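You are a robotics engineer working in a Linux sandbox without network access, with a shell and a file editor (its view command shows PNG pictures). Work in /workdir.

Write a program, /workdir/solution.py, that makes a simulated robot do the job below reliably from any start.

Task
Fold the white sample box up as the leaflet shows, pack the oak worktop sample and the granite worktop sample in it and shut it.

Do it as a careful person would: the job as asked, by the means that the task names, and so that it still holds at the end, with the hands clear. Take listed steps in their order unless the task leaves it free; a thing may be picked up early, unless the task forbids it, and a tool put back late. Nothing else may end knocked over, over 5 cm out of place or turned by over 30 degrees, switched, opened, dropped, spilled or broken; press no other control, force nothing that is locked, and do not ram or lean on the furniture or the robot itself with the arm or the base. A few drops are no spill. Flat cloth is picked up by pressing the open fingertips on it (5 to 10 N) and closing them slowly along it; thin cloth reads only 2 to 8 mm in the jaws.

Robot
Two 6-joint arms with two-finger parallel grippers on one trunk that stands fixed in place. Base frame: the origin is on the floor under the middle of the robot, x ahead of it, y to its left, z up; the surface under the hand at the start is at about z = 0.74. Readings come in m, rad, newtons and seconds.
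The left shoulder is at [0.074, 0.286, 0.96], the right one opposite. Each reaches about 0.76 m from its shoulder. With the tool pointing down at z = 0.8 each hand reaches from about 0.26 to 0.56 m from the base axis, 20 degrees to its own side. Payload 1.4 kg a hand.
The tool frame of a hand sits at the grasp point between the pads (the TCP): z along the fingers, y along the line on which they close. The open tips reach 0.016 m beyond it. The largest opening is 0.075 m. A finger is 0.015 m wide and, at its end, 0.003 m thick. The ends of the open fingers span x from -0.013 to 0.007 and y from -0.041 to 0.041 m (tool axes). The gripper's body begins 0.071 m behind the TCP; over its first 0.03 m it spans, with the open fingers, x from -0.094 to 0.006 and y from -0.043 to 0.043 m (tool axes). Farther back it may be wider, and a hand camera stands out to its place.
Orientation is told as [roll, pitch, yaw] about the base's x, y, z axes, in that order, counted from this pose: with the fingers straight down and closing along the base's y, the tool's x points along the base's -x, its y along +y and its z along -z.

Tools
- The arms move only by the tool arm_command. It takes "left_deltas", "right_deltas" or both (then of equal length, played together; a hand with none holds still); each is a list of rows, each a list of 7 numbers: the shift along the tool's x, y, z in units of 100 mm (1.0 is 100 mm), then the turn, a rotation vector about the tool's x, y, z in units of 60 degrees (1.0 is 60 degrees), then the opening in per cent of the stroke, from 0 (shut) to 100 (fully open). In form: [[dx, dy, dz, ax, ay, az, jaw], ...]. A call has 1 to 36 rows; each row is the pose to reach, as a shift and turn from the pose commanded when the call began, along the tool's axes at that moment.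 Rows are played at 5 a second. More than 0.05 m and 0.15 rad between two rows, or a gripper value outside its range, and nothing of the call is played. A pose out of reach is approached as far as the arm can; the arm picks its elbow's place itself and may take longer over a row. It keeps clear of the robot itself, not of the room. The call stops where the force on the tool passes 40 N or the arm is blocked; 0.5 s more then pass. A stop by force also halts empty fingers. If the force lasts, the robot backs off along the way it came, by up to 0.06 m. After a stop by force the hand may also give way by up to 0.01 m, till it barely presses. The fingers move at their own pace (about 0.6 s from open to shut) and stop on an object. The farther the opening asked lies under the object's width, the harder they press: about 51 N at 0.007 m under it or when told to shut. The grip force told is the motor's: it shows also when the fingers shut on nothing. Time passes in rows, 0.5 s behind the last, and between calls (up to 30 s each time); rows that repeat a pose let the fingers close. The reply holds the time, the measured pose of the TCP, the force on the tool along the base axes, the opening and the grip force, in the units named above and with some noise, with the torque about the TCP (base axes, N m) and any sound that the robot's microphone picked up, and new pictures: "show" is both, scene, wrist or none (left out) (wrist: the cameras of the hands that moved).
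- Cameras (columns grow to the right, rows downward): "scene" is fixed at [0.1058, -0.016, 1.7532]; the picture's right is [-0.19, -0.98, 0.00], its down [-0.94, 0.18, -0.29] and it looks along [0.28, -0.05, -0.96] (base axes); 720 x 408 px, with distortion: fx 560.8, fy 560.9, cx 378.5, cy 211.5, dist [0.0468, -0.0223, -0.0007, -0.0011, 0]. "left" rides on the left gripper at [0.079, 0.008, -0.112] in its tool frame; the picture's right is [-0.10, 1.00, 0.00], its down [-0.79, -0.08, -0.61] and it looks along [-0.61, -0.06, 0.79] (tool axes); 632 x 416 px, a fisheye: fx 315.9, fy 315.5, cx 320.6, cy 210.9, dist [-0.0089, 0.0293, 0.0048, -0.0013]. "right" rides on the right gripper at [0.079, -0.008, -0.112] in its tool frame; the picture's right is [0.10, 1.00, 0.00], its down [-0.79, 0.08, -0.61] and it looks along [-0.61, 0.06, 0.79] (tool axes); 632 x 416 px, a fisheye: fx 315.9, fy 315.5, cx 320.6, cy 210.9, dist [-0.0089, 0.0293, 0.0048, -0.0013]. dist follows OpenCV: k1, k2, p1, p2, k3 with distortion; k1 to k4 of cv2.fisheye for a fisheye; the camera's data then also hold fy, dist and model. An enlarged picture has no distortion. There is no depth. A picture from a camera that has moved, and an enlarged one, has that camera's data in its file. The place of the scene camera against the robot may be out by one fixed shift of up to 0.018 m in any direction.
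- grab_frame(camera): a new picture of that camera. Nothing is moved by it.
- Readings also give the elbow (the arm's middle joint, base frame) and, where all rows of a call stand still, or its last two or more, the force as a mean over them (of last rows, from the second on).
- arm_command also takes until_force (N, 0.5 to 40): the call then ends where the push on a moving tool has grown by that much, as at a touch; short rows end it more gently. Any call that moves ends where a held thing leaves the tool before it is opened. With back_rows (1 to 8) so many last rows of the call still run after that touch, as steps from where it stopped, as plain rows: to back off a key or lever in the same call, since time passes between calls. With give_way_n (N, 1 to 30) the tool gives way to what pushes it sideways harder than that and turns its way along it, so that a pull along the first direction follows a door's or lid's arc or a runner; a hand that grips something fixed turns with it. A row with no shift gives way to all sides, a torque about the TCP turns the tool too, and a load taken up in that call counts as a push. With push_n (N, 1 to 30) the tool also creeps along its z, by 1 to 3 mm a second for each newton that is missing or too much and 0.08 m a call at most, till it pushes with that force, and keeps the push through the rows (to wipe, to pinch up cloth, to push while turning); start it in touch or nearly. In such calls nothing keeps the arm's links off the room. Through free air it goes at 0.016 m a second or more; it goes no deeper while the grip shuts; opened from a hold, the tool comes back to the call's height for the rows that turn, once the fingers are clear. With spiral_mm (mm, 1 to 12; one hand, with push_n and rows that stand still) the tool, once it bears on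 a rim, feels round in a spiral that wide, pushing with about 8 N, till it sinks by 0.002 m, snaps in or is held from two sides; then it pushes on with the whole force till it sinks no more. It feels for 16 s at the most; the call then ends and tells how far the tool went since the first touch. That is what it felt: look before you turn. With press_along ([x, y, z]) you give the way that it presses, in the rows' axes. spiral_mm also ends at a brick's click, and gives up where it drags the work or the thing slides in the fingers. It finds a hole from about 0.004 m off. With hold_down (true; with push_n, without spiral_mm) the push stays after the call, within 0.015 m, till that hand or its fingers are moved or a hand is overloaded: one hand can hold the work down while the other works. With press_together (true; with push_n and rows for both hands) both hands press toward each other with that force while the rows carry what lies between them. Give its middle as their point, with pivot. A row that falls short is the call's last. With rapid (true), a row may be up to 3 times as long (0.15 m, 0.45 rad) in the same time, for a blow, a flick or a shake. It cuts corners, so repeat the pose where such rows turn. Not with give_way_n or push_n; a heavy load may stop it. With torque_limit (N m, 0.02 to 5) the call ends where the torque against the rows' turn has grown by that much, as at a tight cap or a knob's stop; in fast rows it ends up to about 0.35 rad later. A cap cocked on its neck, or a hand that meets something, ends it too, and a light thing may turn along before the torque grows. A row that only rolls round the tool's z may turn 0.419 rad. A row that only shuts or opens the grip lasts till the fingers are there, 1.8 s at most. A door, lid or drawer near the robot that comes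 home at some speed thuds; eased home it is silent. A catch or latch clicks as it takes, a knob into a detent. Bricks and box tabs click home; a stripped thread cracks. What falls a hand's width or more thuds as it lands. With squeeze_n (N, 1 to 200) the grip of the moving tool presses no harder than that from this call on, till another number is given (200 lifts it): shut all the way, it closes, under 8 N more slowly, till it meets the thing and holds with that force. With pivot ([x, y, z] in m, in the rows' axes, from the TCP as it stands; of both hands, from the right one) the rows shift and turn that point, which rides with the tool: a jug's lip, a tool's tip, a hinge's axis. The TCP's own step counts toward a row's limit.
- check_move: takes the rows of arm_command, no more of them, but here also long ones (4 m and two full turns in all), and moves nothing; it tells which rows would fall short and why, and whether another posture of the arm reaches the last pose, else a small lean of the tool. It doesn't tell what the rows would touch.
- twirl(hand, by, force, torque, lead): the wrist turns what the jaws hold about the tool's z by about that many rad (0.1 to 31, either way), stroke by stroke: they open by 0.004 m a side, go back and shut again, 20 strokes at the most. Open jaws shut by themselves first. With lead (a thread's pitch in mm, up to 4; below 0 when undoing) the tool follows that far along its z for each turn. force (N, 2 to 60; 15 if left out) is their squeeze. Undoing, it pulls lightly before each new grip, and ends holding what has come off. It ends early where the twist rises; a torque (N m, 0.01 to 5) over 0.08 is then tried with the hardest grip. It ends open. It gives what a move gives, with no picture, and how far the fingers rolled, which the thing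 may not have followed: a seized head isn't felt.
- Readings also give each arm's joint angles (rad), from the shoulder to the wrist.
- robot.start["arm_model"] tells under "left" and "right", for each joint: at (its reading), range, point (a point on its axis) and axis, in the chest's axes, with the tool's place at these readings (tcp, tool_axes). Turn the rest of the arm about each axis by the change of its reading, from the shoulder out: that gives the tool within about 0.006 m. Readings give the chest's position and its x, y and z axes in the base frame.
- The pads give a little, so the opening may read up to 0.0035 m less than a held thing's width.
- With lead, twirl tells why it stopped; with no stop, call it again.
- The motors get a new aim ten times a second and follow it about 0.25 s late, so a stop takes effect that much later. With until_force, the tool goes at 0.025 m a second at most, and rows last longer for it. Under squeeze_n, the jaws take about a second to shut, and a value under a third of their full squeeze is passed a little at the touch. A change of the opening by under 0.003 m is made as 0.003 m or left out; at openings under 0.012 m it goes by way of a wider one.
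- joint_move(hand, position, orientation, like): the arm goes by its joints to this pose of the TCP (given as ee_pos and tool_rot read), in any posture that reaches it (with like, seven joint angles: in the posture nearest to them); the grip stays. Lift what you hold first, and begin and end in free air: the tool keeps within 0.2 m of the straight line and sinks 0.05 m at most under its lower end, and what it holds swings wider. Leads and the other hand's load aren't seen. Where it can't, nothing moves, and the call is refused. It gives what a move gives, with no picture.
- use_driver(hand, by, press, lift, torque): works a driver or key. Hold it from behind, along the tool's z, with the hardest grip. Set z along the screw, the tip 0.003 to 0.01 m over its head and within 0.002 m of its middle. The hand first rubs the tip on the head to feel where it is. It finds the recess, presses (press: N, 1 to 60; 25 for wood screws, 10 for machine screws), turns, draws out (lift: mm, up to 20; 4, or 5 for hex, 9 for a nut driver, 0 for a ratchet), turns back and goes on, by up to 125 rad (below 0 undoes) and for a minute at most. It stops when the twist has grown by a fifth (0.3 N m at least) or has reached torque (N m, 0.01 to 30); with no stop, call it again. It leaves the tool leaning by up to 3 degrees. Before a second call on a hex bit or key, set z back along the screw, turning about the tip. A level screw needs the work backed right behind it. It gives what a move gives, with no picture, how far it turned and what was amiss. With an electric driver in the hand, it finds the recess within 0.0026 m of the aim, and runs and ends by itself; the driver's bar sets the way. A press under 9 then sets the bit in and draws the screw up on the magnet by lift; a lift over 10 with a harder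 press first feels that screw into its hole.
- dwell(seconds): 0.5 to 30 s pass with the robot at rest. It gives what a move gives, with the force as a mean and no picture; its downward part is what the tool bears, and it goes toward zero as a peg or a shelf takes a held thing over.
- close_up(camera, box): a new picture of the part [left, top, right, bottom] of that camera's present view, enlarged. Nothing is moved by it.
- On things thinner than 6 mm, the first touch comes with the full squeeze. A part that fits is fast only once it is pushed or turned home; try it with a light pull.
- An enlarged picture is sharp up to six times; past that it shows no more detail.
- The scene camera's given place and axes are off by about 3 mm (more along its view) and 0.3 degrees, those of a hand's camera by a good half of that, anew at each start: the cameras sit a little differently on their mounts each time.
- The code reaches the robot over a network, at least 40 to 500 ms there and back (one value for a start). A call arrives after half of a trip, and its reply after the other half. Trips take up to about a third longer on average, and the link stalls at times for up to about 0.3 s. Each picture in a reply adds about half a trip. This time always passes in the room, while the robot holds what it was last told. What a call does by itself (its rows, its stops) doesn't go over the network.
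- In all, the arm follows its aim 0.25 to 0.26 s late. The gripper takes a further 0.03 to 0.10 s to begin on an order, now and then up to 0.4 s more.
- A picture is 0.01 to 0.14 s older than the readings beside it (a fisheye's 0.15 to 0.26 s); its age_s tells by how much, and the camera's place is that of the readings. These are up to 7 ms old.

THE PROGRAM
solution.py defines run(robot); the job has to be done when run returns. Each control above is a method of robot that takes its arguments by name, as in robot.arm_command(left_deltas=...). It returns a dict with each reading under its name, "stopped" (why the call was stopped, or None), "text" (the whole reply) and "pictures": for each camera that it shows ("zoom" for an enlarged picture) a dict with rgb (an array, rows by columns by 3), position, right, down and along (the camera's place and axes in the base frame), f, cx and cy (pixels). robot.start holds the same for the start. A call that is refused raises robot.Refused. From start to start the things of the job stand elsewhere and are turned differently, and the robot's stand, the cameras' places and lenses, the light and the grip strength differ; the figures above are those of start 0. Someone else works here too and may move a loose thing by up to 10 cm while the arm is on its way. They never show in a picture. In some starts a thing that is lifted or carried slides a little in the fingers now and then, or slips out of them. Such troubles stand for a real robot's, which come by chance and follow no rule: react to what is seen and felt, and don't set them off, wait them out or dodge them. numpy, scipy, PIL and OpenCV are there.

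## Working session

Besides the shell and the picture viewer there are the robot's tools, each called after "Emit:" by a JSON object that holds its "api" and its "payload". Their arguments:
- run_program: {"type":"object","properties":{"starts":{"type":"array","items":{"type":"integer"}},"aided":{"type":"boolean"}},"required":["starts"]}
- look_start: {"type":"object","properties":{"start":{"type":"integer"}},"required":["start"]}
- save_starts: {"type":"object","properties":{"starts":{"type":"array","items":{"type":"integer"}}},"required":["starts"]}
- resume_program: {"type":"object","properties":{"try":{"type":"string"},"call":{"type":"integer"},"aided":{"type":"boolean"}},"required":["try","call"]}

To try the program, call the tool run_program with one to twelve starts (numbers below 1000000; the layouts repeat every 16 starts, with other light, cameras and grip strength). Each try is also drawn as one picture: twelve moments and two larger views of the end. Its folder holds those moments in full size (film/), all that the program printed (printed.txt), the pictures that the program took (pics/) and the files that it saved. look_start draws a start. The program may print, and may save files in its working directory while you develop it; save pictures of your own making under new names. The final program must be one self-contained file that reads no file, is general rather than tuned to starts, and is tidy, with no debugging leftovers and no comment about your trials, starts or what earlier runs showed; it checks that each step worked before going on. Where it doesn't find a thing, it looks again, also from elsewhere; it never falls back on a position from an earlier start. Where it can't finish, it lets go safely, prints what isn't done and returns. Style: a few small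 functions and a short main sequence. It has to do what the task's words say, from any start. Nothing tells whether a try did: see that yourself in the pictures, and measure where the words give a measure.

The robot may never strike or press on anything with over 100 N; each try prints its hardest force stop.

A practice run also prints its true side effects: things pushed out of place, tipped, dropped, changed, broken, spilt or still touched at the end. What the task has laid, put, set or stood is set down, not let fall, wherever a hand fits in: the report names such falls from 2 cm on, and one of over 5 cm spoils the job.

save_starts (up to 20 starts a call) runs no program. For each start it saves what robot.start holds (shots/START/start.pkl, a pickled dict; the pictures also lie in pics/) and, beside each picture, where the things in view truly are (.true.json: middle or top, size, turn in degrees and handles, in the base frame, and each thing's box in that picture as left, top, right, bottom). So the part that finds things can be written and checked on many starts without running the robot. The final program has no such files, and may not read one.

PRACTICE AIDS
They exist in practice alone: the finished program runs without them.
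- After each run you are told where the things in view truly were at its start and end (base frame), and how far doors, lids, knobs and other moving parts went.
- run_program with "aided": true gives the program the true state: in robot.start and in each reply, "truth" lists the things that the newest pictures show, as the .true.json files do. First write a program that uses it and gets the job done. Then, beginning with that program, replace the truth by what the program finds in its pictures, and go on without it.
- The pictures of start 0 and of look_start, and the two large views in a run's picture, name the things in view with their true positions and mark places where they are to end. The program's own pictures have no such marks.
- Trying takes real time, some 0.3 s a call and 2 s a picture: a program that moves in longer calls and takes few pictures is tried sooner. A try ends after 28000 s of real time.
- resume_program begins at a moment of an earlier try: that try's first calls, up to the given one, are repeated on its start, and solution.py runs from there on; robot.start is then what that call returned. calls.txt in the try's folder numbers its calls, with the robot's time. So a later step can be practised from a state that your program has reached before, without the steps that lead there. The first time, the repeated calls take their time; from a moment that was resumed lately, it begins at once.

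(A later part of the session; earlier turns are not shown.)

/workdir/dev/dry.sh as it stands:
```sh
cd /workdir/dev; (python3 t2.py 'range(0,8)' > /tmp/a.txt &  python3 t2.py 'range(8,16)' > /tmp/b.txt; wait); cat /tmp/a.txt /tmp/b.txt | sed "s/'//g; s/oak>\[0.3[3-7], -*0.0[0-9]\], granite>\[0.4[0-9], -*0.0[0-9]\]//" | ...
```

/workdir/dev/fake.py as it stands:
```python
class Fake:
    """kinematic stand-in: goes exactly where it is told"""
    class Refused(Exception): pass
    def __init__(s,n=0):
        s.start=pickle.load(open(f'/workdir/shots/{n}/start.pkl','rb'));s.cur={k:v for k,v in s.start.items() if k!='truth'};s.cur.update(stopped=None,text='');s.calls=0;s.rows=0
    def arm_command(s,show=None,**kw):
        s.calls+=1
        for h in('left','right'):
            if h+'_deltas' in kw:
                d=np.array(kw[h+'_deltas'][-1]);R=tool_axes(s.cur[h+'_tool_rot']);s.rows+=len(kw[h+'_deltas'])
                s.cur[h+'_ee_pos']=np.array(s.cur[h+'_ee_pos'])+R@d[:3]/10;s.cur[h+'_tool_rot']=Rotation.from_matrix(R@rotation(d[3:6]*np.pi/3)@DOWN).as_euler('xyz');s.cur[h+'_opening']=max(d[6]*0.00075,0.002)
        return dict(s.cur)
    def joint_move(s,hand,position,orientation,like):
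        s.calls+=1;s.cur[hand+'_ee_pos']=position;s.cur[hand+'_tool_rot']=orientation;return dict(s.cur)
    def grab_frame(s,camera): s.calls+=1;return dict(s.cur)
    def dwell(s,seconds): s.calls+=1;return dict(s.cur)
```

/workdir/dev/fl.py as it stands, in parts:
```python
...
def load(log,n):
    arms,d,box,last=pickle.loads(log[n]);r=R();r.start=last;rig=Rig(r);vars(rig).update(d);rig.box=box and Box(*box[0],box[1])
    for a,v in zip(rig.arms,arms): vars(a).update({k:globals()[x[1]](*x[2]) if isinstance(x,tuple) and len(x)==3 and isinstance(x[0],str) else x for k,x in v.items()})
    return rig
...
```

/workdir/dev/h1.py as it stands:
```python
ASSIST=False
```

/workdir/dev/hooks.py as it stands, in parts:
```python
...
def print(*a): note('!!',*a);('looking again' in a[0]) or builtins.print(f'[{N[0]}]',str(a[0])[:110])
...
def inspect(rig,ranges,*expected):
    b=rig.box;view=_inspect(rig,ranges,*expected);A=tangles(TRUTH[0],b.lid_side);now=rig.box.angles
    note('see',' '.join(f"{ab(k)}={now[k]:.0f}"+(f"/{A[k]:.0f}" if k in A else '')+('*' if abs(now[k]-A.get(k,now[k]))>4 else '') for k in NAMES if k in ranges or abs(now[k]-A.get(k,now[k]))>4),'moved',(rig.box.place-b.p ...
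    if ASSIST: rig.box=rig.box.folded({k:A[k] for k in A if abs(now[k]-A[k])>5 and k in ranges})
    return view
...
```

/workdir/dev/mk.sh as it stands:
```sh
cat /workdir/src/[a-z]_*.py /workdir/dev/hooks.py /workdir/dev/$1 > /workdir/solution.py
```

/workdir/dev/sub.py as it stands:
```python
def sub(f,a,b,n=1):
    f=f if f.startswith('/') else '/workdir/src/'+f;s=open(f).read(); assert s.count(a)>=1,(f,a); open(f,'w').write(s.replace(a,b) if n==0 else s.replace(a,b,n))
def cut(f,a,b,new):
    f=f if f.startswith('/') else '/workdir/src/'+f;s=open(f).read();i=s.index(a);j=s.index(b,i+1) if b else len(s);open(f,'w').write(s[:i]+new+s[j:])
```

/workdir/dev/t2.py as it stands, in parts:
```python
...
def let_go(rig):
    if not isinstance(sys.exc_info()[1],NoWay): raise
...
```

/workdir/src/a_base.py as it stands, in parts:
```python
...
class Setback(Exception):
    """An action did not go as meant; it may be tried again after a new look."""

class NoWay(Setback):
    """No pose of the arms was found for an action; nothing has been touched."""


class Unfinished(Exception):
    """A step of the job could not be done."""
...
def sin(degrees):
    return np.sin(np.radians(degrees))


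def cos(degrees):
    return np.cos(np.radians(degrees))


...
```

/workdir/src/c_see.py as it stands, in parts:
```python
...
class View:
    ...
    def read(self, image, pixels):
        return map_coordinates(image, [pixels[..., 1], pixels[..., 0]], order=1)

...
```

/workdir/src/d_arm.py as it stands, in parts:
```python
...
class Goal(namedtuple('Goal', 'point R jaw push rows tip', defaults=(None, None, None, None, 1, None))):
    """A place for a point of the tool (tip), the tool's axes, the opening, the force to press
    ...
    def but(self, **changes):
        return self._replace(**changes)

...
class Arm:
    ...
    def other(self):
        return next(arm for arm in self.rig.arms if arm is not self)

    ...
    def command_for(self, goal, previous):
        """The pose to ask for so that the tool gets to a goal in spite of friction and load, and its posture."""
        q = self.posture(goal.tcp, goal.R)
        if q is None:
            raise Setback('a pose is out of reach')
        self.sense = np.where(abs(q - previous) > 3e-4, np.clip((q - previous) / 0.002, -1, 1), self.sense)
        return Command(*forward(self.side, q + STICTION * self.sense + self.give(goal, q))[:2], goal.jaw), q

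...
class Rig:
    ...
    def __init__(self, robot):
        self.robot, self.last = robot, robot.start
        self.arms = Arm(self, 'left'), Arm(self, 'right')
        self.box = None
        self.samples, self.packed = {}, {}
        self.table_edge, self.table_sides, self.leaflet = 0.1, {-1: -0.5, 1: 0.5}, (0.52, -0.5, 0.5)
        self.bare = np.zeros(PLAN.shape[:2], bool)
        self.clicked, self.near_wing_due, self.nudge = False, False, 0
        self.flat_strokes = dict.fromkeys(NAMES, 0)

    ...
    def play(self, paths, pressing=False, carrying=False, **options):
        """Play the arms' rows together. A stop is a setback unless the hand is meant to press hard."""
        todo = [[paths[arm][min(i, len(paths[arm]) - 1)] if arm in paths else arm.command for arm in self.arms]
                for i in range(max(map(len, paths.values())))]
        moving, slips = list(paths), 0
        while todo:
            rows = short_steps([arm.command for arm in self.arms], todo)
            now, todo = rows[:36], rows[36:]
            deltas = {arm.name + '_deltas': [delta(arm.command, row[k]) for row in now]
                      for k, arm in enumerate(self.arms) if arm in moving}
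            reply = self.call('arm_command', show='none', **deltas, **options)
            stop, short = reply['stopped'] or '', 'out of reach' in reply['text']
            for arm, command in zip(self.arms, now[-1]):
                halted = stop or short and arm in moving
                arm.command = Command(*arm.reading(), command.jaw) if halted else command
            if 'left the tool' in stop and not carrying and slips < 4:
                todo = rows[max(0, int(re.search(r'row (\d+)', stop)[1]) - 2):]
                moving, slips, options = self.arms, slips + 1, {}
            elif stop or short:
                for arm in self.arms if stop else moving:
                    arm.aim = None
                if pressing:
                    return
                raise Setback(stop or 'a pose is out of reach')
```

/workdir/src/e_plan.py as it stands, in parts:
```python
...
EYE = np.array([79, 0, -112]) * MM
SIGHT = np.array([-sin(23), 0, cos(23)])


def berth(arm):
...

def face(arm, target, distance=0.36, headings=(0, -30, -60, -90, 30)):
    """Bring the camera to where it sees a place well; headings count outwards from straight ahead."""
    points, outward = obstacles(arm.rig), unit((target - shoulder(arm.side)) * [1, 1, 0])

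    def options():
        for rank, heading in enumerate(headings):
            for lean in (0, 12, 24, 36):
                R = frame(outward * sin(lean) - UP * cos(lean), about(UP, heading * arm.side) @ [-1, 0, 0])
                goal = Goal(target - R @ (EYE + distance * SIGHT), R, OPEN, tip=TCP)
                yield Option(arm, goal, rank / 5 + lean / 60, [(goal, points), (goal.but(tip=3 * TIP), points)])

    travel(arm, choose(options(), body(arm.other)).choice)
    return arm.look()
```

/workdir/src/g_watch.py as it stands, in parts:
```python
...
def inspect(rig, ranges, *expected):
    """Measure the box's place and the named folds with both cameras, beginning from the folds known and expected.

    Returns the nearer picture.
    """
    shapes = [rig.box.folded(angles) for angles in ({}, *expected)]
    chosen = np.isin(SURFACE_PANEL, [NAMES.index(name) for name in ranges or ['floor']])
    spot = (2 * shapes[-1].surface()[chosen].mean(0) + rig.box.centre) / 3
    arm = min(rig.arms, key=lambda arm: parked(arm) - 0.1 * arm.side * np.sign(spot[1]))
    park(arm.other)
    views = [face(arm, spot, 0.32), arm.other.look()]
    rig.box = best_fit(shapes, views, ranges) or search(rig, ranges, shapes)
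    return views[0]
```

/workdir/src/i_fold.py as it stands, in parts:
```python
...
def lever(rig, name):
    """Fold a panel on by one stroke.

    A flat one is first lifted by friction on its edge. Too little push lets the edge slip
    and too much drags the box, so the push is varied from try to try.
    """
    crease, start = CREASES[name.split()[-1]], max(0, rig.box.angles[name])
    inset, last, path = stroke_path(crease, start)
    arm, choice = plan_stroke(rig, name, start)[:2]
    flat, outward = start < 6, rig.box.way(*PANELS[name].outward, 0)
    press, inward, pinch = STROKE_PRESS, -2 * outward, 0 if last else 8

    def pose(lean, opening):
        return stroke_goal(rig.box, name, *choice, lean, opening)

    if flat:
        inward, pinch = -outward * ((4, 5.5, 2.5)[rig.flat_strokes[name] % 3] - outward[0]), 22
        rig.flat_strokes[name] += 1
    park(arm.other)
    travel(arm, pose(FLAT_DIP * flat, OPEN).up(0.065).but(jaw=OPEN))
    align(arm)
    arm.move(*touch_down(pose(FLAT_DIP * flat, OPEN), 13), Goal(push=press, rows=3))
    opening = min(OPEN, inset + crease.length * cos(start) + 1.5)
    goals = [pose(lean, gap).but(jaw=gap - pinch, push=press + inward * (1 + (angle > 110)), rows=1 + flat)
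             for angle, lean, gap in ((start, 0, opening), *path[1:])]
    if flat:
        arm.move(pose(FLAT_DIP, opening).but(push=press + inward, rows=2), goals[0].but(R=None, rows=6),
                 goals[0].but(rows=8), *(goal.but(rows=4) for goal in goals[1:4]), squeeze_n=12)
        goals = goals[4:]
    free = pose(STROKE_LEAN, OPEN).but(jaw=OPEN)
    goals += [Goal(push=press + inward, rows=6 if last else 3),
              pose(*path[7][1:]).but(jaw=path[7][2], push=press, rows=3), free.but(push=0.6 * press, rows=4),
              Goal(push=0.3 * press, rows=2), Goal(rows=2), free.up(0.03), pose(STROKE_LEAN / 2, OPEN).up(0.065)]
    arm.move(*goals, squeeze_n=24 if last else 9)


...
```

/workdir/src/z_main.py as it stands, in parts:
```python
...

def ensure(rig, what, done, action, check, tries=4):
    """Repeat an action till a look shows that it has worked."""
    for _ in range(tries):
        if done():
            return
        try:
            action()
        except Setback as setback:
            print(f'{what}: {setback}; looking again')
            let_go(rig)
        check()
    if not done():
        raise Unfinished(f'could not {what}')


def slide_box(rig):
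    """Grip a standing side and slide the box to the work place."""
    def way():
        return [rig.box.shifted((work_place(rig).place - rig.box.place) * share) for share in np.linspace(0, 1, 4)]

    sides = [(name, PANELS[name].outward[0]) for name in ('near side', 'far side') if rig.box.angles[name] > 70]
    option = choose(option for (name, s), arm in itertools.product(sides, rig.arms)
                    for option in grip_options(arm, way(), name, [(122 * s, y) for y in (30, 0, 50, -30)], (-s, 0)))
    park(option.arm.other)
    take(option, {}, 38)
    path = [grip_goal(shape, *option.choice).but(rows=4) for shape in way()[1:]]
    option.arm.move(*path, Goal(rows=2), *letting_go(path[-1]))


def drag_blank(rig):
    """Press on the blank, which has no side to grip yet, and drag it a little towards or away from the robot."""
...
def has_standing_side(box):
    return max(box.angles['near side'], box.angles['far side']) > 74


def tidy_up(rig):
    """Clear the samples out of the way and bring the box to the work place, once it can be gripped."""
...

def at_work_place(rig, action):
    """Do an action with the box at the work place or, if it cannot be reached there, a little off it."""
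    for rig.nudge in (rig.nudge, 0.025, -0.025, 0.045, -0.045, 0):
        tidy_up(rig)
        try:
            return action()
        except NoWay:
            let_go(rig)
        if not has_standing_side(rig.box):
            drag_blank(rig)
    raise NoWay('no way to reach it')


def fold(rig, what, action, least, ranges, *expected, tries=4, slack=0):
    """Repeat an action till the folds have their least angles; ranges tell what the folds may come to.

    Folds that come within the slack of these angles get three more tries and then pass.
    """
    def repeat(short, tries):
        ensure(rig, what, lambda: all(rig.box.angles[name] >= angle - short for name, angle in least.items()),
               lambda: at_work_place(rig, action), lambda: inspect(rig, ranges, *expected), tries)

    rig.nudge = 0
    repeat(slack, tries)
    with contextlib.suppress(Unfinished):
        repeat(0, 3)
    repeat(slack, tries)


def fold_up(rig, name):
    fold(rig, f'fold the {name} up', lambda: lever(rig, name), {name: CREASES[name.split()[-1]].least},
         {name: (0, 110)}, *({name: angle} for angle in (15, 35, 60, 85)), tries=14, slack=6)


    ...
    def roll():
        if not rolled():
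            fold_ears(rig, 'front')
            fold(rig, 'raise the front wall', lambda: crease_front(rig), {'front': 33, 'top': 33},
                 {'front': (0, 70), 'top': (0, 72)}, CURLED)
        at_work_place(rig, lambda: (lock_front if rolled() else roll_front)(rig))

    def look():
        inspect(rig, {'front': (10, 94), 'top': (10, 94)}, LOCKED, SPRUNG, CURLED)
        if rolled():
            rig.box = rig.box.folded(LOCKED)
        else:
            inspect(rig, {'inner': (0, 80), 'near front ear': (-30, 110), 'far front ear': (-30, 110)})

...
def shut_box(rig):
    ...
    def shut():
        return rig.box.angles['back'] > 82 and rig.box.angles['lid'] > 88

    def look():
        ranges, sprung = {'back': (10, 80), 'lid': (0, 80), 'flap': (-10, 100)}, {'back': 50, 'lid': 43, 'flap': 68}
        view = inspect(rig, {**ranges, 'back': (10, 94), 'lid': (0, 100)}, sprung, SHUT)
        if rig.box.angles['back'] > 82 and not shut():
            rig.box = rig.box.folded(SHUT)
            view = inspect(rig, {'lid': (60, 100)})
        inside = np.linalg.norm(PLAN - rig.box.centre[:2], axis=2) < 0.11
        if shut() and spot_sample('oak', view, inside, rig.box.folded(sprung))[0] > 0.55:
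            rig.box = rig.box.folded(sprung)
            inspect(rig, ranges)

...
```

View /tmp/a.png

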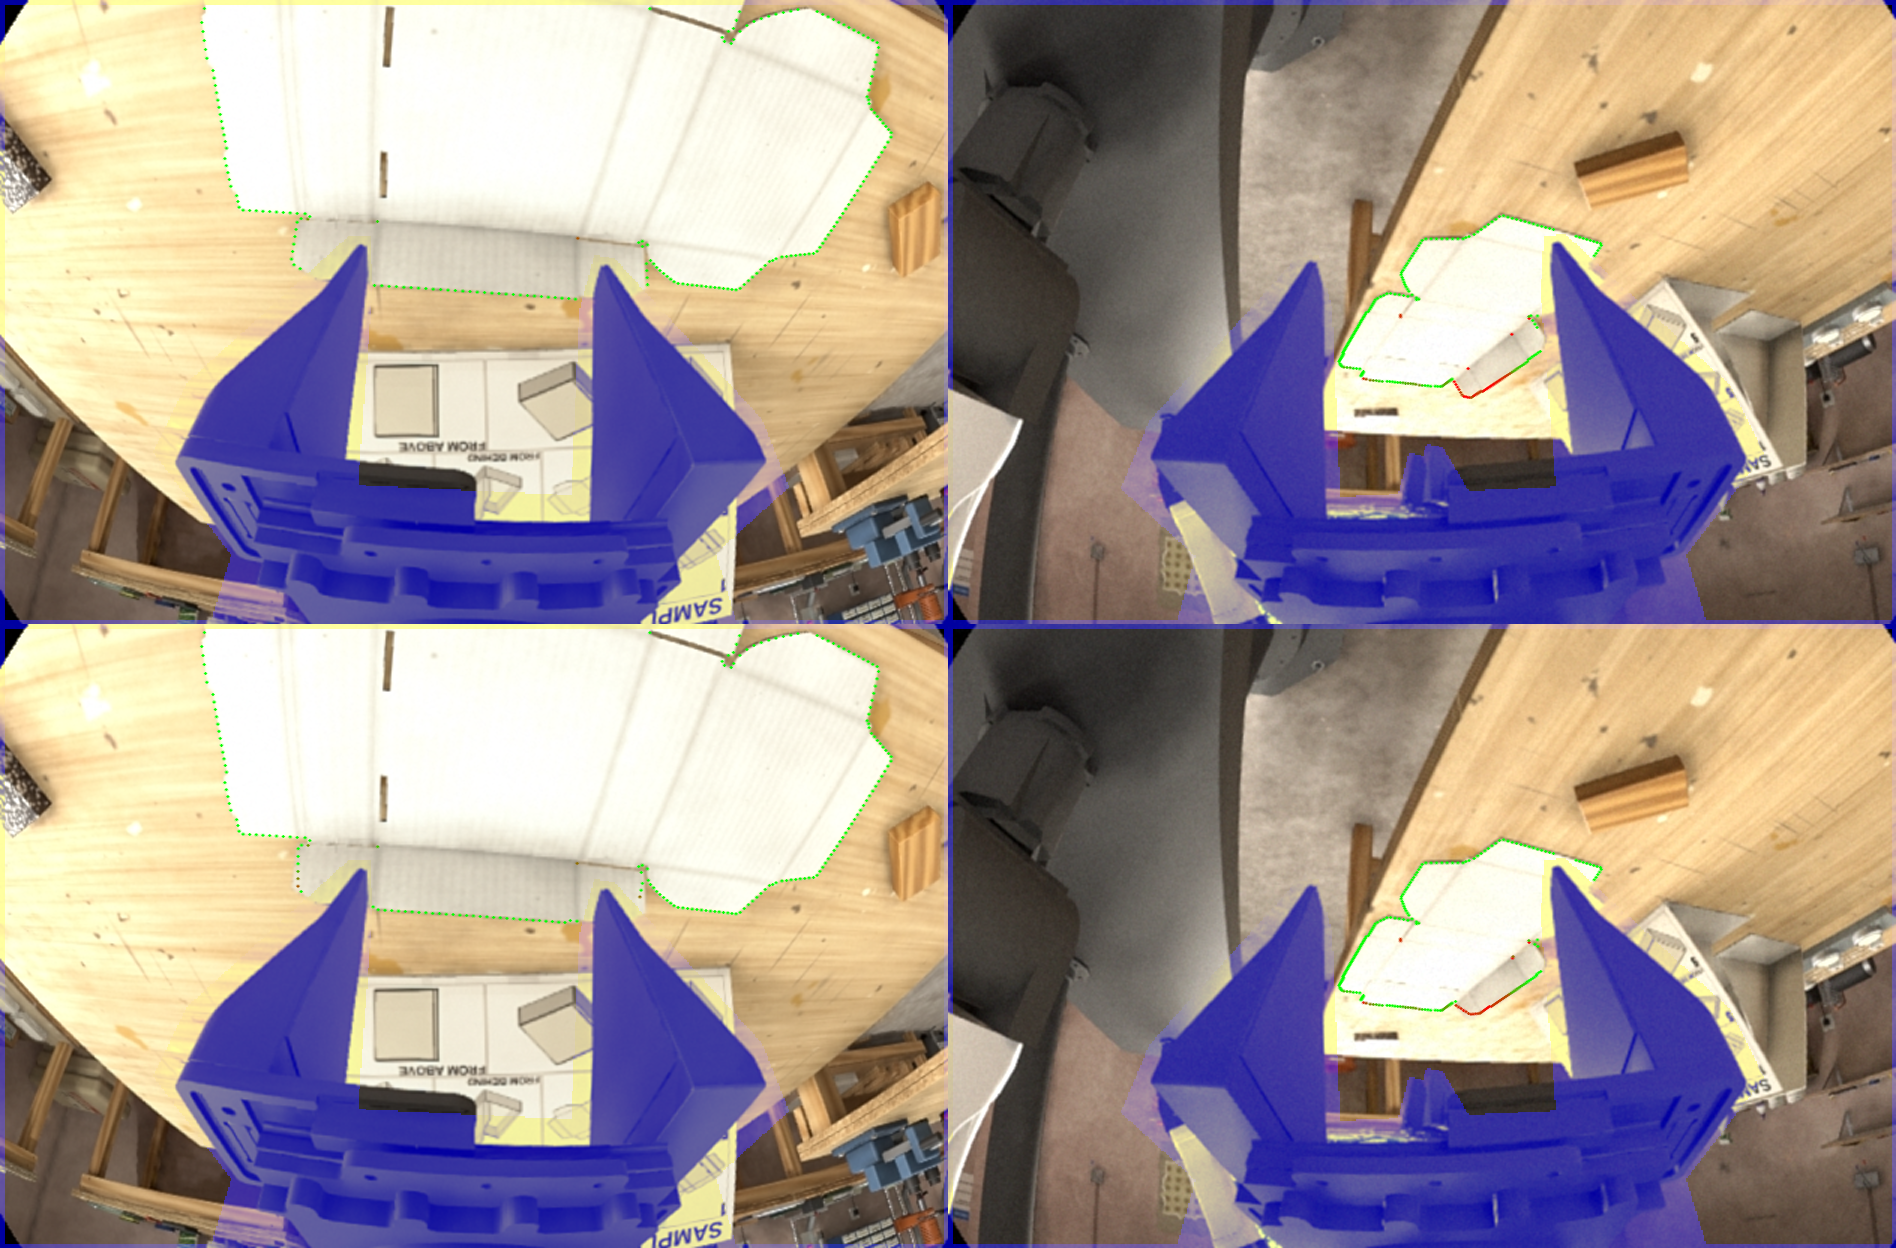

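```bash
cd /workdir/dev; cat > p1.py <<'E'
exec(open('sub.py').read())
sub('a_base.py','''class NoWay(Setback):
''','''class OutOfReach(Setback):
    """A pose of an action cannot be reached."""


class NoWay(OutOfReach):
''')
sub('d_arm.py',"raise Setback('a pose is out of reach')","raise OutOfReach('a pose is out of reach')")
sub('e_plan.py',"raise Setback('a pose is out of reach')","raise OutOfReach('a pose is out of reach')")
sub('d_arm.py',"raise Setback(stop or 'a pose is out of reach')","raise Setback(stop) if stop else OutOfReach('a pose is out of reach')")
sub('d_arm.py',"self.clicked, self.near_wing_due, self.nudge = False, False, 0","self.clicked, self.near_wing_due, self.sidelong, self.nudge = False, False, False, 0")
cut('z_main.py','def ensure(','def slide_box','''def ensure(rig, what, done, action, check, tries=4):
    """Repeat an action till a look shows that it has worked. If that takes long, every other look is from the side."""
    for attempt in range(tries):
        if done():
            return
        try:
            action()
        except Setback as setback:
            print(f'{what}: {setback}; looking again')
            let_go(rig)
        rig.sidelong = attempt in range(tries // 3 + 1, tries, 2)
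        check()
        rig.sidelong = False
    if not done():
        raise Unfinished(f'could not {what}')


''')
cut('z_main.py','def at_work_place(','def fold(rig','''NUDGES = 0, -0.025, 0.025, -0.045, 0.045


def at_work_place(rig, action):
    """Do an action with the box at the work place or, if it cannot be reached there, a little off it."""
    for _ in NUDGES:
        tidy_up(rig)
        try:
            return action()
        except OutOfReach as failure:
            rig.nudge = NUDGES[(NUDGES.index(rig.nudge) + 1) % len(NUDGES)]
            if not isinstance(failure, NoWay):
                raise
        let_go(rig)
        if not has_standing_side(rig.box):
            drag_blank(rig)
    raise NoWay('no way to reach it')


''')
sub('z_main.py',"return rig.box.angles['back'] > 82 and rig.box.angles['lid'] > 88","return rig.box.angles['back'] > 74 and rig.box.angles['back'] + rig.box.angles['lid'] > 172")
sub('z_main.py',"if rig.box.angles['back'] > 82 and not shut():","if rig.box.angles['back'] > 74 and not shut():")
sub('g_watch.py',"views = [face(arm, spot, 0.32), arm.other.look()]","views = [face(arm, spot, 0.32, np.roll(HEADINGS, -2 * rig.sidelong)), arm.other.look()]")
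sub('e_plan.py',"headings=(0, -30, -60, -90, 30)):","headings=HEADINGS):")
sub('e_plan.py',"SIGHT = np.array([-sin(23), 0, cos(23)])\n","SIGHT = np.array([-sin(23), 0, cos(23)])\nHEADINGS = 0, -30, -60, -90, 30\n")
sub('i_fold.py',"((4, 5.5, 2.5)[rig.flat_strokes[name] % 3] - outward[0])","((4.5, 6, 3)[rig.flat_strokes[name] % 3] - outward[0] / 2)")
sub('i_fold.py','''goals[0].but(R=None, rows=6),
                 goals[0].but(rows=8), *(goal.but(rows=4) for goal in goals[1:4]), squeeze_n=12)''','''goals[0].but(R=None, rows=9),
                 goals[0].but(rows=8), *(goal.but(rows=4) for goal in goals[1:4]),
                 Goal(push=0.72 * (press + inward)), squeeze_n=12)''')
sub('i_fold.py','''    and too much drags the box, so the push is varied from try to try.
''','''    and too much drags the box, so the push is varied from try to try. It is eased
    between calls, as the robot takes a call that ends in a hard press for blocked.
''')
E
python3 p1.py; cat ../src/j_lid.py | sed -n 60,135p; grep -h "see back=[78]" ../runs/14[23]_start*/dbg.txt | cut -c1-100
```

```text
    """The pose with one fingertip on the lid and the other behind the back wall, which it keeps upright."""
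    box = arm.rig.box
    point, axes = box.folded({'back': 90, 'lid': lid}).on('lid', 0, 125.7 + reach, -1.4)
    span = point - box.at(0, 78.6, 38 + rise)
    opening = min(OPEN, opening or np.linalg.norm(span) / MM)
    across = box.way(1, 0, 0) * np.sign(box.way(1, 0, 0) @ arm.aim.R[:, 0])
    z = np.cross(across, span)
    R = frame(-np.sign(z[2]) * z, across)
    return Goal(point, R, opening, 2.5 * axes[:, 2] - box.way(0, force, 0), 4, finger(R, span, opening))


def straddle_back(arm):
    """Open the fingers on the half-shut lid so that one of them gets behind the back wall."""
    arm.move(fork_goal(arm, 50, 0, 100, 48, 20))
    for reach in (56, 48, 40):
        arm.move(fork_goal(arm, 54, 0, reach, 34, OPEN), Goal(rows=2), fork_goal(arm, 56, 0, reach, 8, OPEN),
                 fork_goal(arm, 56, opening=OPEN), fork_goal(arm, 56))
        if arm.pose(finger(arm.aim.R, -UP, arm.opening()))[0][2] < TABLE + 0.048:
            return
    raise Setback('the finger did not get behind the back wall')


def tuck_flap(pusher, guide):
    """Bring the lid down with one hand while the other steers its flap in behind the front wall."""
    box = pusher.rig.box

    def flap(angle, gap=0):
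        return box.folded({'back': 90, 'lid': 56, 'flap': angle}).on('flap', 0, 298.7, -1.4 - gap)[0]

    start = box.angles['flap']
    near = flap(start, 12)
    guide.move(Goal(box.at(0, -78, 54), rows=3, tip=TIP), Goal(box.at(0, -115, 70)),
               Goal(near - box.way(0, 0.03, 0)), Goal(near))
    stages = [(56, flap(start), 0), (56, flap((start + 90) / 2), 1.5), (56, flap(90), 3),
              (56, flap(104), 4), (64, box.at(0, -54, 80), 4), (72, box.at(0, -56, 67), 4),
              (80, box.at(0, -58, 59), 4), (85, box.at(0, -62, 58), 3), (86, box.at(0, -76, 60), 0)]
    for part in (stages[:4], *([stage] for stage in stages[4:])):
        pusher.rig.play({
            pusher: pusher.rows(*(fork_goal(pusher, lid, force) for lid, _, force in part)),
            guide: guide.rows(*(Goal(point, push=box.way(0, force, 0), rows=4) for _, point, force in part))})
    if pusher.pose(pusher.aim.tip)[0][2] > TABLE + 0.066:
        raise Setback('the lid did not come down')


def hold_front(arm, busy):
    """Press on the narrow top of the front wall, aiming further in if the fingers slip off it."""
    for y in (-74, -70, -66):
        hold(arm, [(0, y, 52)], 10, -1, (50,), busy, spins=(90, 270))
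        if arm.pose(arm.aim.tip)[0][2] > TABLE + 0.044:
            return
        lift_off(arm)
    raise Setback('the fingers slipped off the front wall')


def shut_lid(rig):
    """Push the lid over, tuck its flap in and press it home."""
    pusher, guide, angles = rig.lid_arm, rig.front_arm, rig.box.angles
    lid = min(angles['lid'], 42)
    path = [(angles['back'], angles['lid'])] + [(back, lid) for back in (50, 70, 90) if back > angles['back']]
    path += [(90, (lid + 42) / 2), (90, 42)]
    option = plan_push(rig, path)
    park(pusher)
    hold_front(guide, sweep(option))
    push_lid(rig, option, path)
    straddle_back(pusher)
    tuck_flap(pusher, guide)
    box = rig.box
    guide.move(Goal(box.at(0, -110, 75)), Goal(box.at(0, -90, 100)), Goal(box.at(0, -50, 88)),
               Goal(box.at(0, -50, 72), rows=3), Goal(box.at(0, -52, 52), push=-4 * UP, rows=6),
               Goal(push=-12 * UP, rows=4))
    start = pusher.relax()
    pusher.move(start.moved(box.way(0, 5, 10) * MM).but(jaw=OPEN), start.up(0.06))
    start = guide.relax()
    guide.move(start.but(rows=6), start.up(0.01).but(rows=6), start.up(0.08))


[521] see back=84/88 lid=94/95 flap=58/85* moved [-0.9 -2.1 -0.3] err [ 7.2 16.2] 2.1 0.93 0.81
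[468] see back=84/88 lid=93/95 flap=62/85* moved [-0.7 -1.2  0.1] err [-7.5 -2. ] 0.0 0.86 0.53
[533] see back=83/88* lid=94/95 flap=74/85* moved [-2.2 -4.7 -0. ] err [-10.6  -6.7] -1.4 0.91 0.87
[517] see back=82/88* lid=95/95 flap=60/85* moved [0.7 0.3 0.2] err [-7.7  0.4] 0.1 0.84 0.71
[551] see back=87/88 lid=30/95* flap=93/85* moved [ 1.9 -6.8 -0.2] err [17.8 -7. ] -0.9 0.74 0.70
[560] see back=84/88 lid=96/95 flap=55/85* moved [ 1.3 -0.4 -0.2] err [19.2 -7.4] -1.1 0.92 0.68
[541] see back=82/88* lid=100/95* flap=54/85* moved [ 1.4 -5.   0.4] err [-19.4  -1.1] -0.5 0.67 0.8
[437] see back=83/88* lid=96/95 flap=58/85* moved [-0.1  1.4  0.1] err [1.2 2.1] -0.1 0.88 0.61
[462] see back=82/88* lid=95/95 flap=60/85* moved [ 1.5 -1.3  0.2] err [ 5.1 -2.3] -0.4 0.81 0.61
[565] see back=83/88* lid=95/95 flap=57/85* nbe=85/90* moved [2.  6.5 0.2] err [-15.1   5.2] 1.4 0.9
[557] see back=84/88 lid=95/95 flap=57/85* moved [ 0.8 -1.7  0. ] err [-1.5 -2.3] 0.2 0.94 0.85
[474] see back=83/88* lid=94/95 flap=56/85* moved [ 1.6 -4.6  1. ] err [-7.7 -6.7] -0.2 0.60 0.62
[519] see back=83/88* lid=95/94 flap=60/86* moved [-2.2 -0.9  0.2] err [-10.4  -5.7] -1.0 0.92 0.85
[471] see back=83/88* lid=95/95 flap=60/85* moved [ 0.7 -4.3  0.3] err [-2.  -4.8] -0.2 0.88 0.73
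[541] see back=82/88* lid=94/95 flap=58/85* moved [ 1.6 -1.3  0.2] err [-5.8  0.4] 0.2 0.77 0.74
[553] see back=83/88* flap=58/85* moved [10.7  4.  -1.3] err [-4.8  1.2] -0.5 0.82 0.70
[560] see back=83/88* flap=58/85* moved [20.1  4.2 -1.4] err [-4.7  0.5] 0.6 0.83 0.70
[583] see back=82/88* lid=100/95* flap=58/85* moved [ 5.2  0.3 -0.9] err [-5.5 -0.2] -0.1 0.79 0.67
[592] see back=82/88* lid=101/95* flap=58/85* moved [ 6.7  2.6 -0.3] err [-5.8 -0.8] 0.7 0.78 0.70
[605] see back=81/88* lid=101/95* flap=58/85* moved [-23.5   4.1   5.6] err [-2.1  1.4] 0.4 0.73
[580] see back=85/88 lid=93/95 flap=60/85* moved [ 1.8 -5.6  0. ] err [18.4 -6.6] -1.0 0.92 0.59
```

```bash
cd /workdir/dev; cat > h2.py <<'E'
CANDS=[('143_start17',121),('143_start9',118)];WATCH=();ASSIST=False
_run=run
def run(robot):
    global FROM
    def gap(c): return abs(pickle.loads(pickle.load(open(f'/workdir/runs/{c[0]}/log.pkl','rb'))[c[1]])[3]['time_s']-robot.start['time_s'])
    FROM=min(CANDS,key=gap);_run(robot)
def main(rig):
    if '9' in FROM[0]:
        for k in (1,0,1):
            rig.sidelong=k;inspect(rig,{'far side':(0,110)},*({'far side':a} for a in (15,35,60,85)))
        return
    fold_up(rig,'far side')
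E
sh mk.sh h2.py; sh dry.sh
```

```text
0 ok [oak>[0.41, 0.38], fold_ear:0.7, oak>[0.33, -0.03], granite>[0.4, -0.03]] 354 4296 12
1 ok [plan_stroke:0.8, granite>[0.45, -0.46], fold_ear:0.7, oak>[0.38, -0.03], granite>[0.45, -0.03]] 339 4023 11
2 ok [oak>[0.41, 0.48], granite>[0.45, -0.44], fold_ear:0.7, ] 350 4141 12
3 ok [oak>[0.41, 0.38], fold_ear:0.7, ] 333 4091 11
4 ok [plan_stroke:0.8, granite>[0.41, -0.46], fold_ear:0.7, oak>[0.33, -0.03], granite>[0.4, -0.03]] 349 4203 11
5 ok [oak>[0.41, 0.38], fold_ear:0.7, ] 332 4104 10
6 ok [oak>[0.41, 0.38], fold_ear:0.7, ] 334 4083 10
7 ok [oak>[0.41, 0.38], granite>[0.41, -0.46], fold_ear:0.7, ] 337 4161 11
8 ok [plan_stroke:0.1, fold_ear:0.7, ] 322 4016 10
9 ok [NO plan_stroke, oak>[0.41, 0.38], fold_ear:0.7, ] 347 4266 11Traceback (most recent call last):
  File "/workdir/dev/t2.py", line 52, in <module>
    try: park(*rig.arms);find_samples(rig,('oak','granite'));fold_box(rig);pack_samples(rig);shut_box(rig);park(*rig.arms);r='ok'
                                                             ~~~~~~~~^^^^^
  File "/workdir/src/z_main.py", line 156, in fold_box
    fold_up(rig, name)
    ~~~~~~~^^^^^^^^^^^
  File "/workdir/src/z_main.py", line 99, in fold_up
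    fold(rig, f'fold the {name} up', lambda: lever(rig, name), {name: CREASES[name.split()[-1]].least},
    ~~~~^^^^^^^^^^^^^^^^^^^^^^^^^^^^^^^^^^^^^^^^^^^^^^^^^^^^^^^^^^^^^^^^^^^^^^^^^^^^^^^^^^^^^^^^^^^^^^^
         {name: (0, 110)}, *({name: angle} for angle in (15, 35, 60, 85)), tries=14, slack=6)
         ^^^^^^^^^^^^^^^^^^^^^^^^^^^^^^^^^^^^^^^^^^^^^^^^^^^^^^^^^^^^^^^^^^^^^^^^^^^^^^^^^^^^
  File "/workdir/src/z_main.py", line 92, in fold
    repeat(slack, tries)
    ~~~~~~^^^^^^^^^^^^^^
  File "/workdir/src/z_main.py", line 88, in repeat
    ensure(rig, what, lambda: all(rig.box.angles[name] >= angle - short for name, angle in least.items()),
    ~~~~~~^^^^^^^^^^^^^^^^^^^^^^^^^^^^^^^^^^^^^^^^^^^^^^^^^^^^^^^^^^^^^^^^^^^^^^^^^^^^^^^^^^^^^^^^^^^^^^^^
           lambda: at_work_place(rig, action), lambda: inspect(rig, ranges, *expected), tries)
           ^^^^^^^^^^^^^^^^^^^^^^^^^^^^^^^^^^^^^^^^^^^^^^^^^^^^^^^^^^^^^^^^^^^^^^^^^^^^^^^^^^^
  File "/workdir/src/z_main.py", line 9, in ensure
    action()
    ~~~~~~^^
  File "/workdir/src/z_main.py", line 89, in <lambda>
    lambda: at_work_place(rig, action), lambda: inspect(rig, ranges, *expected), tries)
            ~~~~~~~~~~~~~^^^^^^^^^^^^^
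  File "/workdir/src/z_main.py", line 76, in at_work_place
    let_go(rig)
    ~~~~~~^^^^^
  File "/workdir/dev/t2.py", line 46, in let_go
    if not isinstance(sys.exc_info()[1],NoWay): raise
                                                ^^^^^
RuntimeError: No active exception to reraise
```

Emit:
{"api": "resume_program", "payload": {"try": "143_start17", "call": 121, "aided": true}}

```text
start 17: the program ran to its end; ended at 830 s after 88 calls; force stops 0; side effects: none; picture: runs/145_start17/film.png
truly, at the start (base frame, m): white sample box middle [0.524, 0.003, 0.741], turned 29.0 degrees; oak worktop sample middle [0.46, 0.45, 0.75], turned 71.0 degrees; white sample box inside top [0.523, 0.004, 0.743], turned 29.0 degrees; granite worktop sample middle [0.559, -0.318, 0.75], turned 174.0 degrees; white sample box left lid wing middle [0.339, 0.13, 0.741], turned to 0.0 degrees (shut 90.0, open 0.0); white sample box lid flap middle [0.385, 0.256, 0.741], turned to 0.0 degrees (shut 90.0, open 0.0); white sample box lid middle [0.429, 0.176, 0.741], turned to -0.0 degrees (shut 90.0, open 0.0); white sample box left back ear middle [0.378, 0.038, 0.741], turned to 0.0 degrees (shut 90.0, open 0.0); white sample box back wall middle [0.475, 0.092, 0.741], turned to -0.0 degrees (shut 90.0, open 0.0); white sample box right lid wing middle [0.516, 0.227, 0.741], turned to 0.0 degrees (shut 90.0, open 0.0); white sample box right back ear middle [0.573, 0.144, 0.741], turned to 0.0 degrees (shut 90.0, open 0.0); white sample box left side middle [0.427, -0.051, 0.741], turned to 0.0 degrees (shut 90.0, open 0.0); white sample box right side middle [0.621, 0.056, 0.741], turned to 0.0 degrees (shut 90.0, open 0.0); white sample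 box left front ear middle [0.476, -0.141, 0.741], turned to -0.0 degrees (shut 90.0, open 0.0); white sample box front wall middle [0.573, -0.086, 0.741], turned to -0.0 degrees (shut 90.0, open 0.0); white sample box wall top middle [0.586, -0.11, 0.741], turned to -0.0 degrees (shut 90.0, open 0.0)
truly, at the end (base frame, m): white sample box middle [0.423, -0.036, 0.741], turned 2.0 degrees; oak worktop sample middle [0.46, 0.45, 0.75], turned 71.0 degrees; white sample box inside top [0.423, -0.034, 0.743], turned 2.0 degrees; granite worktop sample middle [0.464, -0.431, 0.75], turned 90.0 degrees; white sample box front wall middle [0.427, -0.137, 0.742], turned to 0.4 degrees (shut 90.0, open 0.0); white sample box left front ear middle [0.33, -0.14, 0.766], turned to -20.3 degrees (shut 90.0, open 0.0); white sample box left side middle [0.336, -0.039, 0.766], turned to 87.9 degrees (shut 90.0, open 0.0); white sample box wall top middle [0.428, -0.165, 0.742], turned to -0.0 degrees (shut 90.0, open 0.0); white sample box right front ear middle [0.53, -0.134, 0.76], turned to 0.1 degrees (shut 90.0, open 0.0); white sample box right side middle [0.526, -0.032, 0.76], turned to 47.5 degrees (shut 90.0, open 0.0); white sample box inner wall middle [0.429, -0.192, 0.742], turned to -0.0 degrees (shut 90.0, open 0.0); white sample box back wall middle [0.419, 0.066, 0.742], turned to 0.0 degrees (shut 90.0, open 0.0); white sample box left back ear middle [0.322, 0.06, 0.766], turned to -20.5 degrees (shut 90.0, open 0.0); white sample box right back ear middle [0.522, 0.069, 0.76], turned to 0.2 degrees (shut 90.0, open 0.0); white sample box lid flap middle [0.412, 0.253, 0.742], turned to 0.1 degrees (shut 90.0, open 0.0); white sample box left lid wing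 middle [0.315, 0.161, 0.742], turned to 0.0 degrees (shut 90.0, open 0.0)
truly, parts that move: white sample box left lid wing turns from 90 (shut) to 0 (open) degrees: 0 at the start, 0 to 0.1 on the way, 0 at the end; white sample box lid flap turns from 90 (shut) to 0 (open) degrees: 0 at the start, 0 to 0.1 on the way, 0.1 at the end; white sample box lid turns from 90 (shut) to 0 (open) degrees: -0 at the start, -0.2 to 0.1 on the way, -0 at the end; white sample box left back ear turns from 90 (shut) to 0 (open) degrees: 0 at the start, -20.7 to 0.1 on the way, -20.5 at the end; white sample box back wall turns from 90 (shut) to 0 (open) degrees: -0 at the start, -0.1 to 0.2 on the way, 0 at the end; white sample box right lid wing turns from 90 (shut) to 0 (open) degrees: 0 at the start, 0 to 0.3 on the way, 0.3 at the end; white sample box right back ear turns from 90 (shut) to 0 (open) degrees: 0 at the start, 0 to 0.3 on the way, 0.2 at the end; white sample box left side turns from 90 (shut) to 0 (open) degrees: 0 at the start, 0 to 142 on the way, 87.9 at the end
```

Emit:
{"api": "resume_program", "payload": {"try": "143_start9", "call": 118, "aided": true}}

```text
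start 9: the program ran to its end; ended at 414 s after 9 calls; force stops 0; side effects: none; picture: runs/146_start9/film.png
truly, at the start (base frame, m): white sample box middle [0.452, -0.148, 0.741], turned -2.0 degrees; oak worktop sample middle [0.483, 0.27, 0.75], turned 48.0 degrees; white sample box inside top [0.452, -0.147, 0.743], turned -2.0 degrees; granite worktop sample middle [0.45, -0.548, 0.75], turned -160.0 degrees; white sample box left front ear middle [0.338, -0.248, 0.741], turned to -0.0 degrees (shut 90.0, open 0.0); white sample box left side middle [0.341, -0.145, 0.741], turned to 0.0 degrees (shut 90.0, open 0.0); white sample box wall top middle [0.448, -0.277, 0.741], turned to -0.0 degrees (shut 90.0, open 0.0); white sample box front wall middle [0.449, -0.25, 0.741], turned to -0.0 degrees (shut 90.0, open 0.0); white sample box inner wall middle [0.448, -0.305, 0.741], turned to 0.0 degrees (shut 90.0, open 0.0); white sample box left back ear middle [0.344, -0.045, 0.741], turned to 0.0 degrees (shut 90.0, open 0.0); white sample box right front ear middle [0.56, -0.254, 0.741], turned to -0.0 degrees (shut 90.0, open 0.0); white sample box back wall middle [0.455, -0.047, 0.741], turned to -0.0 degrees (shut 90.0, open 0.0); white sample box right side middle [0.563, -0.151, 0.741], turned to 0.0 degrees (shut 90.0, open 0.0); white sample box lid flap middle [0.46, 0.14, 0.741], turned to 0.0 degrees (shut 90.0, open 0.0); white sample box left lid wing middle [0.357, 0.055, 0.741], turned to 0.0 degrees (shut 90.0, open 0.0); short pine block middle [0.6, 0.68, 0.91], turned -5.0 degrees
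truly, at the end (base frame, m): white sample box middle [0.452, -0.149, 0.741], turned -3.0 degrees; oak worktop sample middle [0.483, 0.27, 0.75], turned 48.0 degrees; white sample box inside top [0.453, -0.148, 0.743], turned -3.0 degrees; granite worktop sample middle [0.45, -0.548, 0.75], turned -160.0 degrees; white sample box front wall middle [0.448, -0.25, 0.742], turned to 0.1 degrees (shut 90.0, open 0.0); white sample box right front ear middle [0.548, -0.256, 0.762], turned to 0.0 degrees (shut 90.0, open 0.0); white sample box right side middle [0.553, -0.154, 0.762], turned to 55.9 degrees (shut 90.0, open 0.0); white sample box wall top middle [0.446, -0.278, 0.742], turned to -0.0 degrees (shut 90.0, open 0.0); white sample box inner wall middle [0.445, -0.306, 0.742], turned to -0.0 degrees (shut 90.0, open 0.0); white sample box left front ear middle [0.337, -0.246, 0.742], turned to 0.2 degrees (shut 90.0, open 0.0); white sample box left side middle [0.341, -0.144, 0.742], turned to 0.1 degrees (shut 90.0, open 0.0); white sample box back wall middle [0.457, -0.048, 0.742], turned to 0.0 degrees (shut 90.0, open 0.0); white sample box right back ear middle [0.557, -0.053, 0.762], turned to 0.1 degrees (shut 90.0, open 0.0); white sample box left back ear middle [0.346, -0.043, 0.742], turned to 0.4 degrees (shut 90.0, open 0.0); white sample box lid middle [0.462, 0.048, 0.742], turned to -0.0 degrees (shut 90.0, open 0.0); white sample box right lid wing middle [0.563, 0.046, 0.742], turned to 0.1 degrees (shut 90.0, open 0.0)
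truly, parts that move: white sample box left front ear turns from 90 (shut) to 0 (open) degrees: -0 at the start, -0 to 0.2 on the way, 0.2 at the end; white sample box left side turns from 90 (shut) to 0 (open) degrees: 0 at the start, 0 to 0.1 on the way, 0.1 at the end; white sample box wall top turns from 90 (shut) to 0 (open) degrees: -0 at the start, -0 to -0 on the way, -0 at the end; white sample box front wall turns from 90 (shut) to 0 (open) degrees: -0 at the start, -0 to 0.3 on the way, 0.1 at the end; white sample box inner wall turns from 90 (shut) to 0 (open) degrees: 0 at the start, 0 to 0 on the way, -0 at the end; white sample box left back ear turns from 90 (shut) to 0 (open) degrees: 0 at the start, 0 to 0.4 on the way, 0.4 at the end; white sample box right front ear turns from 90 (shut) to 0 (open) degrees: -0 at the start, -0 to -0 on the way, 0 at the end; white sample box back wall turns from 90 (shut) to 0 (open) degrees: -0 at the start, -0 to 0.2 on the way, 0 at the end
```

```bash
cd /workdir; cut -c1-130 runs/145_start17/dbg.txt runs/146_start9/dbg.txt; python3 dev/fl.py 145_start17 2>&1 | tail -12 | cut -c1-260; sed -n 40,56p dev/t2.py
```

```text
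[129] see fs=0/0 moved [-3.8  2.3 -1.5] err [-6.2  2.8] -0.3 1.00 0.87
[137] see fs=0/0 moved [1.  0.3 0.5] err [-6.8  2.5] -0.1 1.00 0.87
[145] see fs=1/1 moved [0.1 0.4 0.3] err [-6.2  3.2] -0.2 1.00 0.87
[149] STOP stopped in row 33 (right hand): the arm was blocked (hand on something outside); the comma ['move', 'play', 'play']
[149] !! fold the far side up: stopped in row 33 (right hand): the arm was blocked (hand on something outside); the commanded pose
[154] swing
[156] see fs=4/4 moved [-6.6  2.6 -1.4] err [-6.4  2. ] -0.0 1.00 0.85
[164] see fs=4/4 moved [-1.  -1.4  0.1] err [-6.3  2.4] -0.1 1.00 0.84
[172] see fs=5/6 moved [-3.2 -1.6 -0.1] err [-7.4  2.3] 0.3 1.00 0.84
[180] see fs=6/6 moved [-4.6  0.7 -1.2] err [-6.3  2.5] -0.1 1.00 0.81
[187] see  moved [11.8 -5.1  5.2] err [-6.7  1.4] -0.1 0.81 0.84
[189] swing
[195] see fs=18/21 moved [-3.5  0.9 -0.3] err [-6.7  3.2] 0.4 1.00 0.82
[202] see fs=29/35* moved [-0.  -0.5  0.3] err [-5.8  2.9] 0.4 1.00 0.83
[209] see fs=53/48* moved [1.1 0.  0. ] err [-6.3  3.4] 0.2 0.97 0.80
[209] real 384
[121] see fs=53/56 moved [ 0.7 -0.5 -0.1] err [16.8 -5.6] -0.4 1.00 0.85
[124] see fs=34/56* moved [-0.3  0.4  0.1] err [16.5 -5.2] -0.3 0.99 0.86
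[127] see fs=53/56 moved [ 0.3 -0.5 -0.1] err [16.7 -5.7] -0.4 0.99 0.84
[127] real 23
== 145_start17
129 fs 0 r in(-18,-0.7) out(57,-4.0) o74 g0 F-4,19 sk-19 | r in(-20,-0.2) out(22,8.4) o43 g0 F4,15 sk-20
137 fs 0 r in(-18,-0.7) out(57,-4.0) o74 g0 F-1,21 sk-19 | r in(-17,0.4) out(26,9.9) o44 g0 F-0,13 sk-20
145 fs 1 r in(-17,-0.3) out(57,-3.7) o74 g0 F-2,19 sk-19 | r in(-17,0.7) out(26,10.5) o44 g0 F4,13 sk-20
156 fs 4 r in(-15,-0.4) out(59,-3.7) o74 g0 F-1,19 sk-19
164 fs 4 r in(-19,-0.6) out(55,-4.2) o74 g0 F-3,20 sk-19 | r in(-13,0.3) out(29,10.6) o44 g0 F1,12 sk-20
172 fs 6 r in(-18,-0.6) out(56,-3.9) o74 g0 F-6,19 sk-18 | r in(-15,0.4) out(28,10.5) o44 g0 F3,12 sk-20
180 fs 6 r in(-18,-0.2) out(56,-3.6) o74 g0 F-2,19 sk-18 | r in(-20,0.6) out(23,9.9) o44 g0 F4,13 sk-20
    if V and who!='face': print('  ',who,o.arm.name,str(o.choice)[-70:],round(m,2),round(time.time()-t,1))
    if m<0.8: LOW.append(f'{who}:{m:.1f}')
    return o
_op=Arm.opening
Arm.opening=lambda s:51 if traceback.extract_stack()[-2].name=='carry_sample' else _op(s)
def let_go(rig):
    if not isinstance(sys.exc_info()[1],NoWay): raise
def hold_front(arm,busy): hold(arm, [(0, -74, 52)], 10, -1, (50,), busy, spins=(90, 270))
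for n in eval(sys.argv[1]):
    t=time.time();rig=Rig(Fake(n));C,yaw,T=truth(n);LOW.clear()
    rig.box=Box(*C[:2],(np.degrees(yaw)+90)%360-90);rig.table_edge=EDGE[n];rig.leaflet=(FOOT[n],C[1]-.25,C[1]+.25);rig.table_sides={-1:{1:-.624,2:-.596,14:-.624}.get(n,-.69),1:SIDE[n]};rig.bare[:]=(PLAN[...,0]>EDGE[n])
    TS={k:np.r_[T[k+' worktop sample']['centre'][:2],T[k+' worktop sample']['yaw']] for k in('oak','granite')}
    try: park(*rig.arms);find_samples(rig,('oak','granite'));fold_box(rig);pack_samples(rig);shut_box(rig);park(*rig.arms);r='ok'
    except (Unfinished,Setback) as e: r=str(e)+' '+str([f.name for f in traceback.extract_tb(sys.exc_info()[2])][-7:])
    print(n,r,LOW,rig.robot.calls,rig.robot.rows,round(time.time()-t),flush=True)
```

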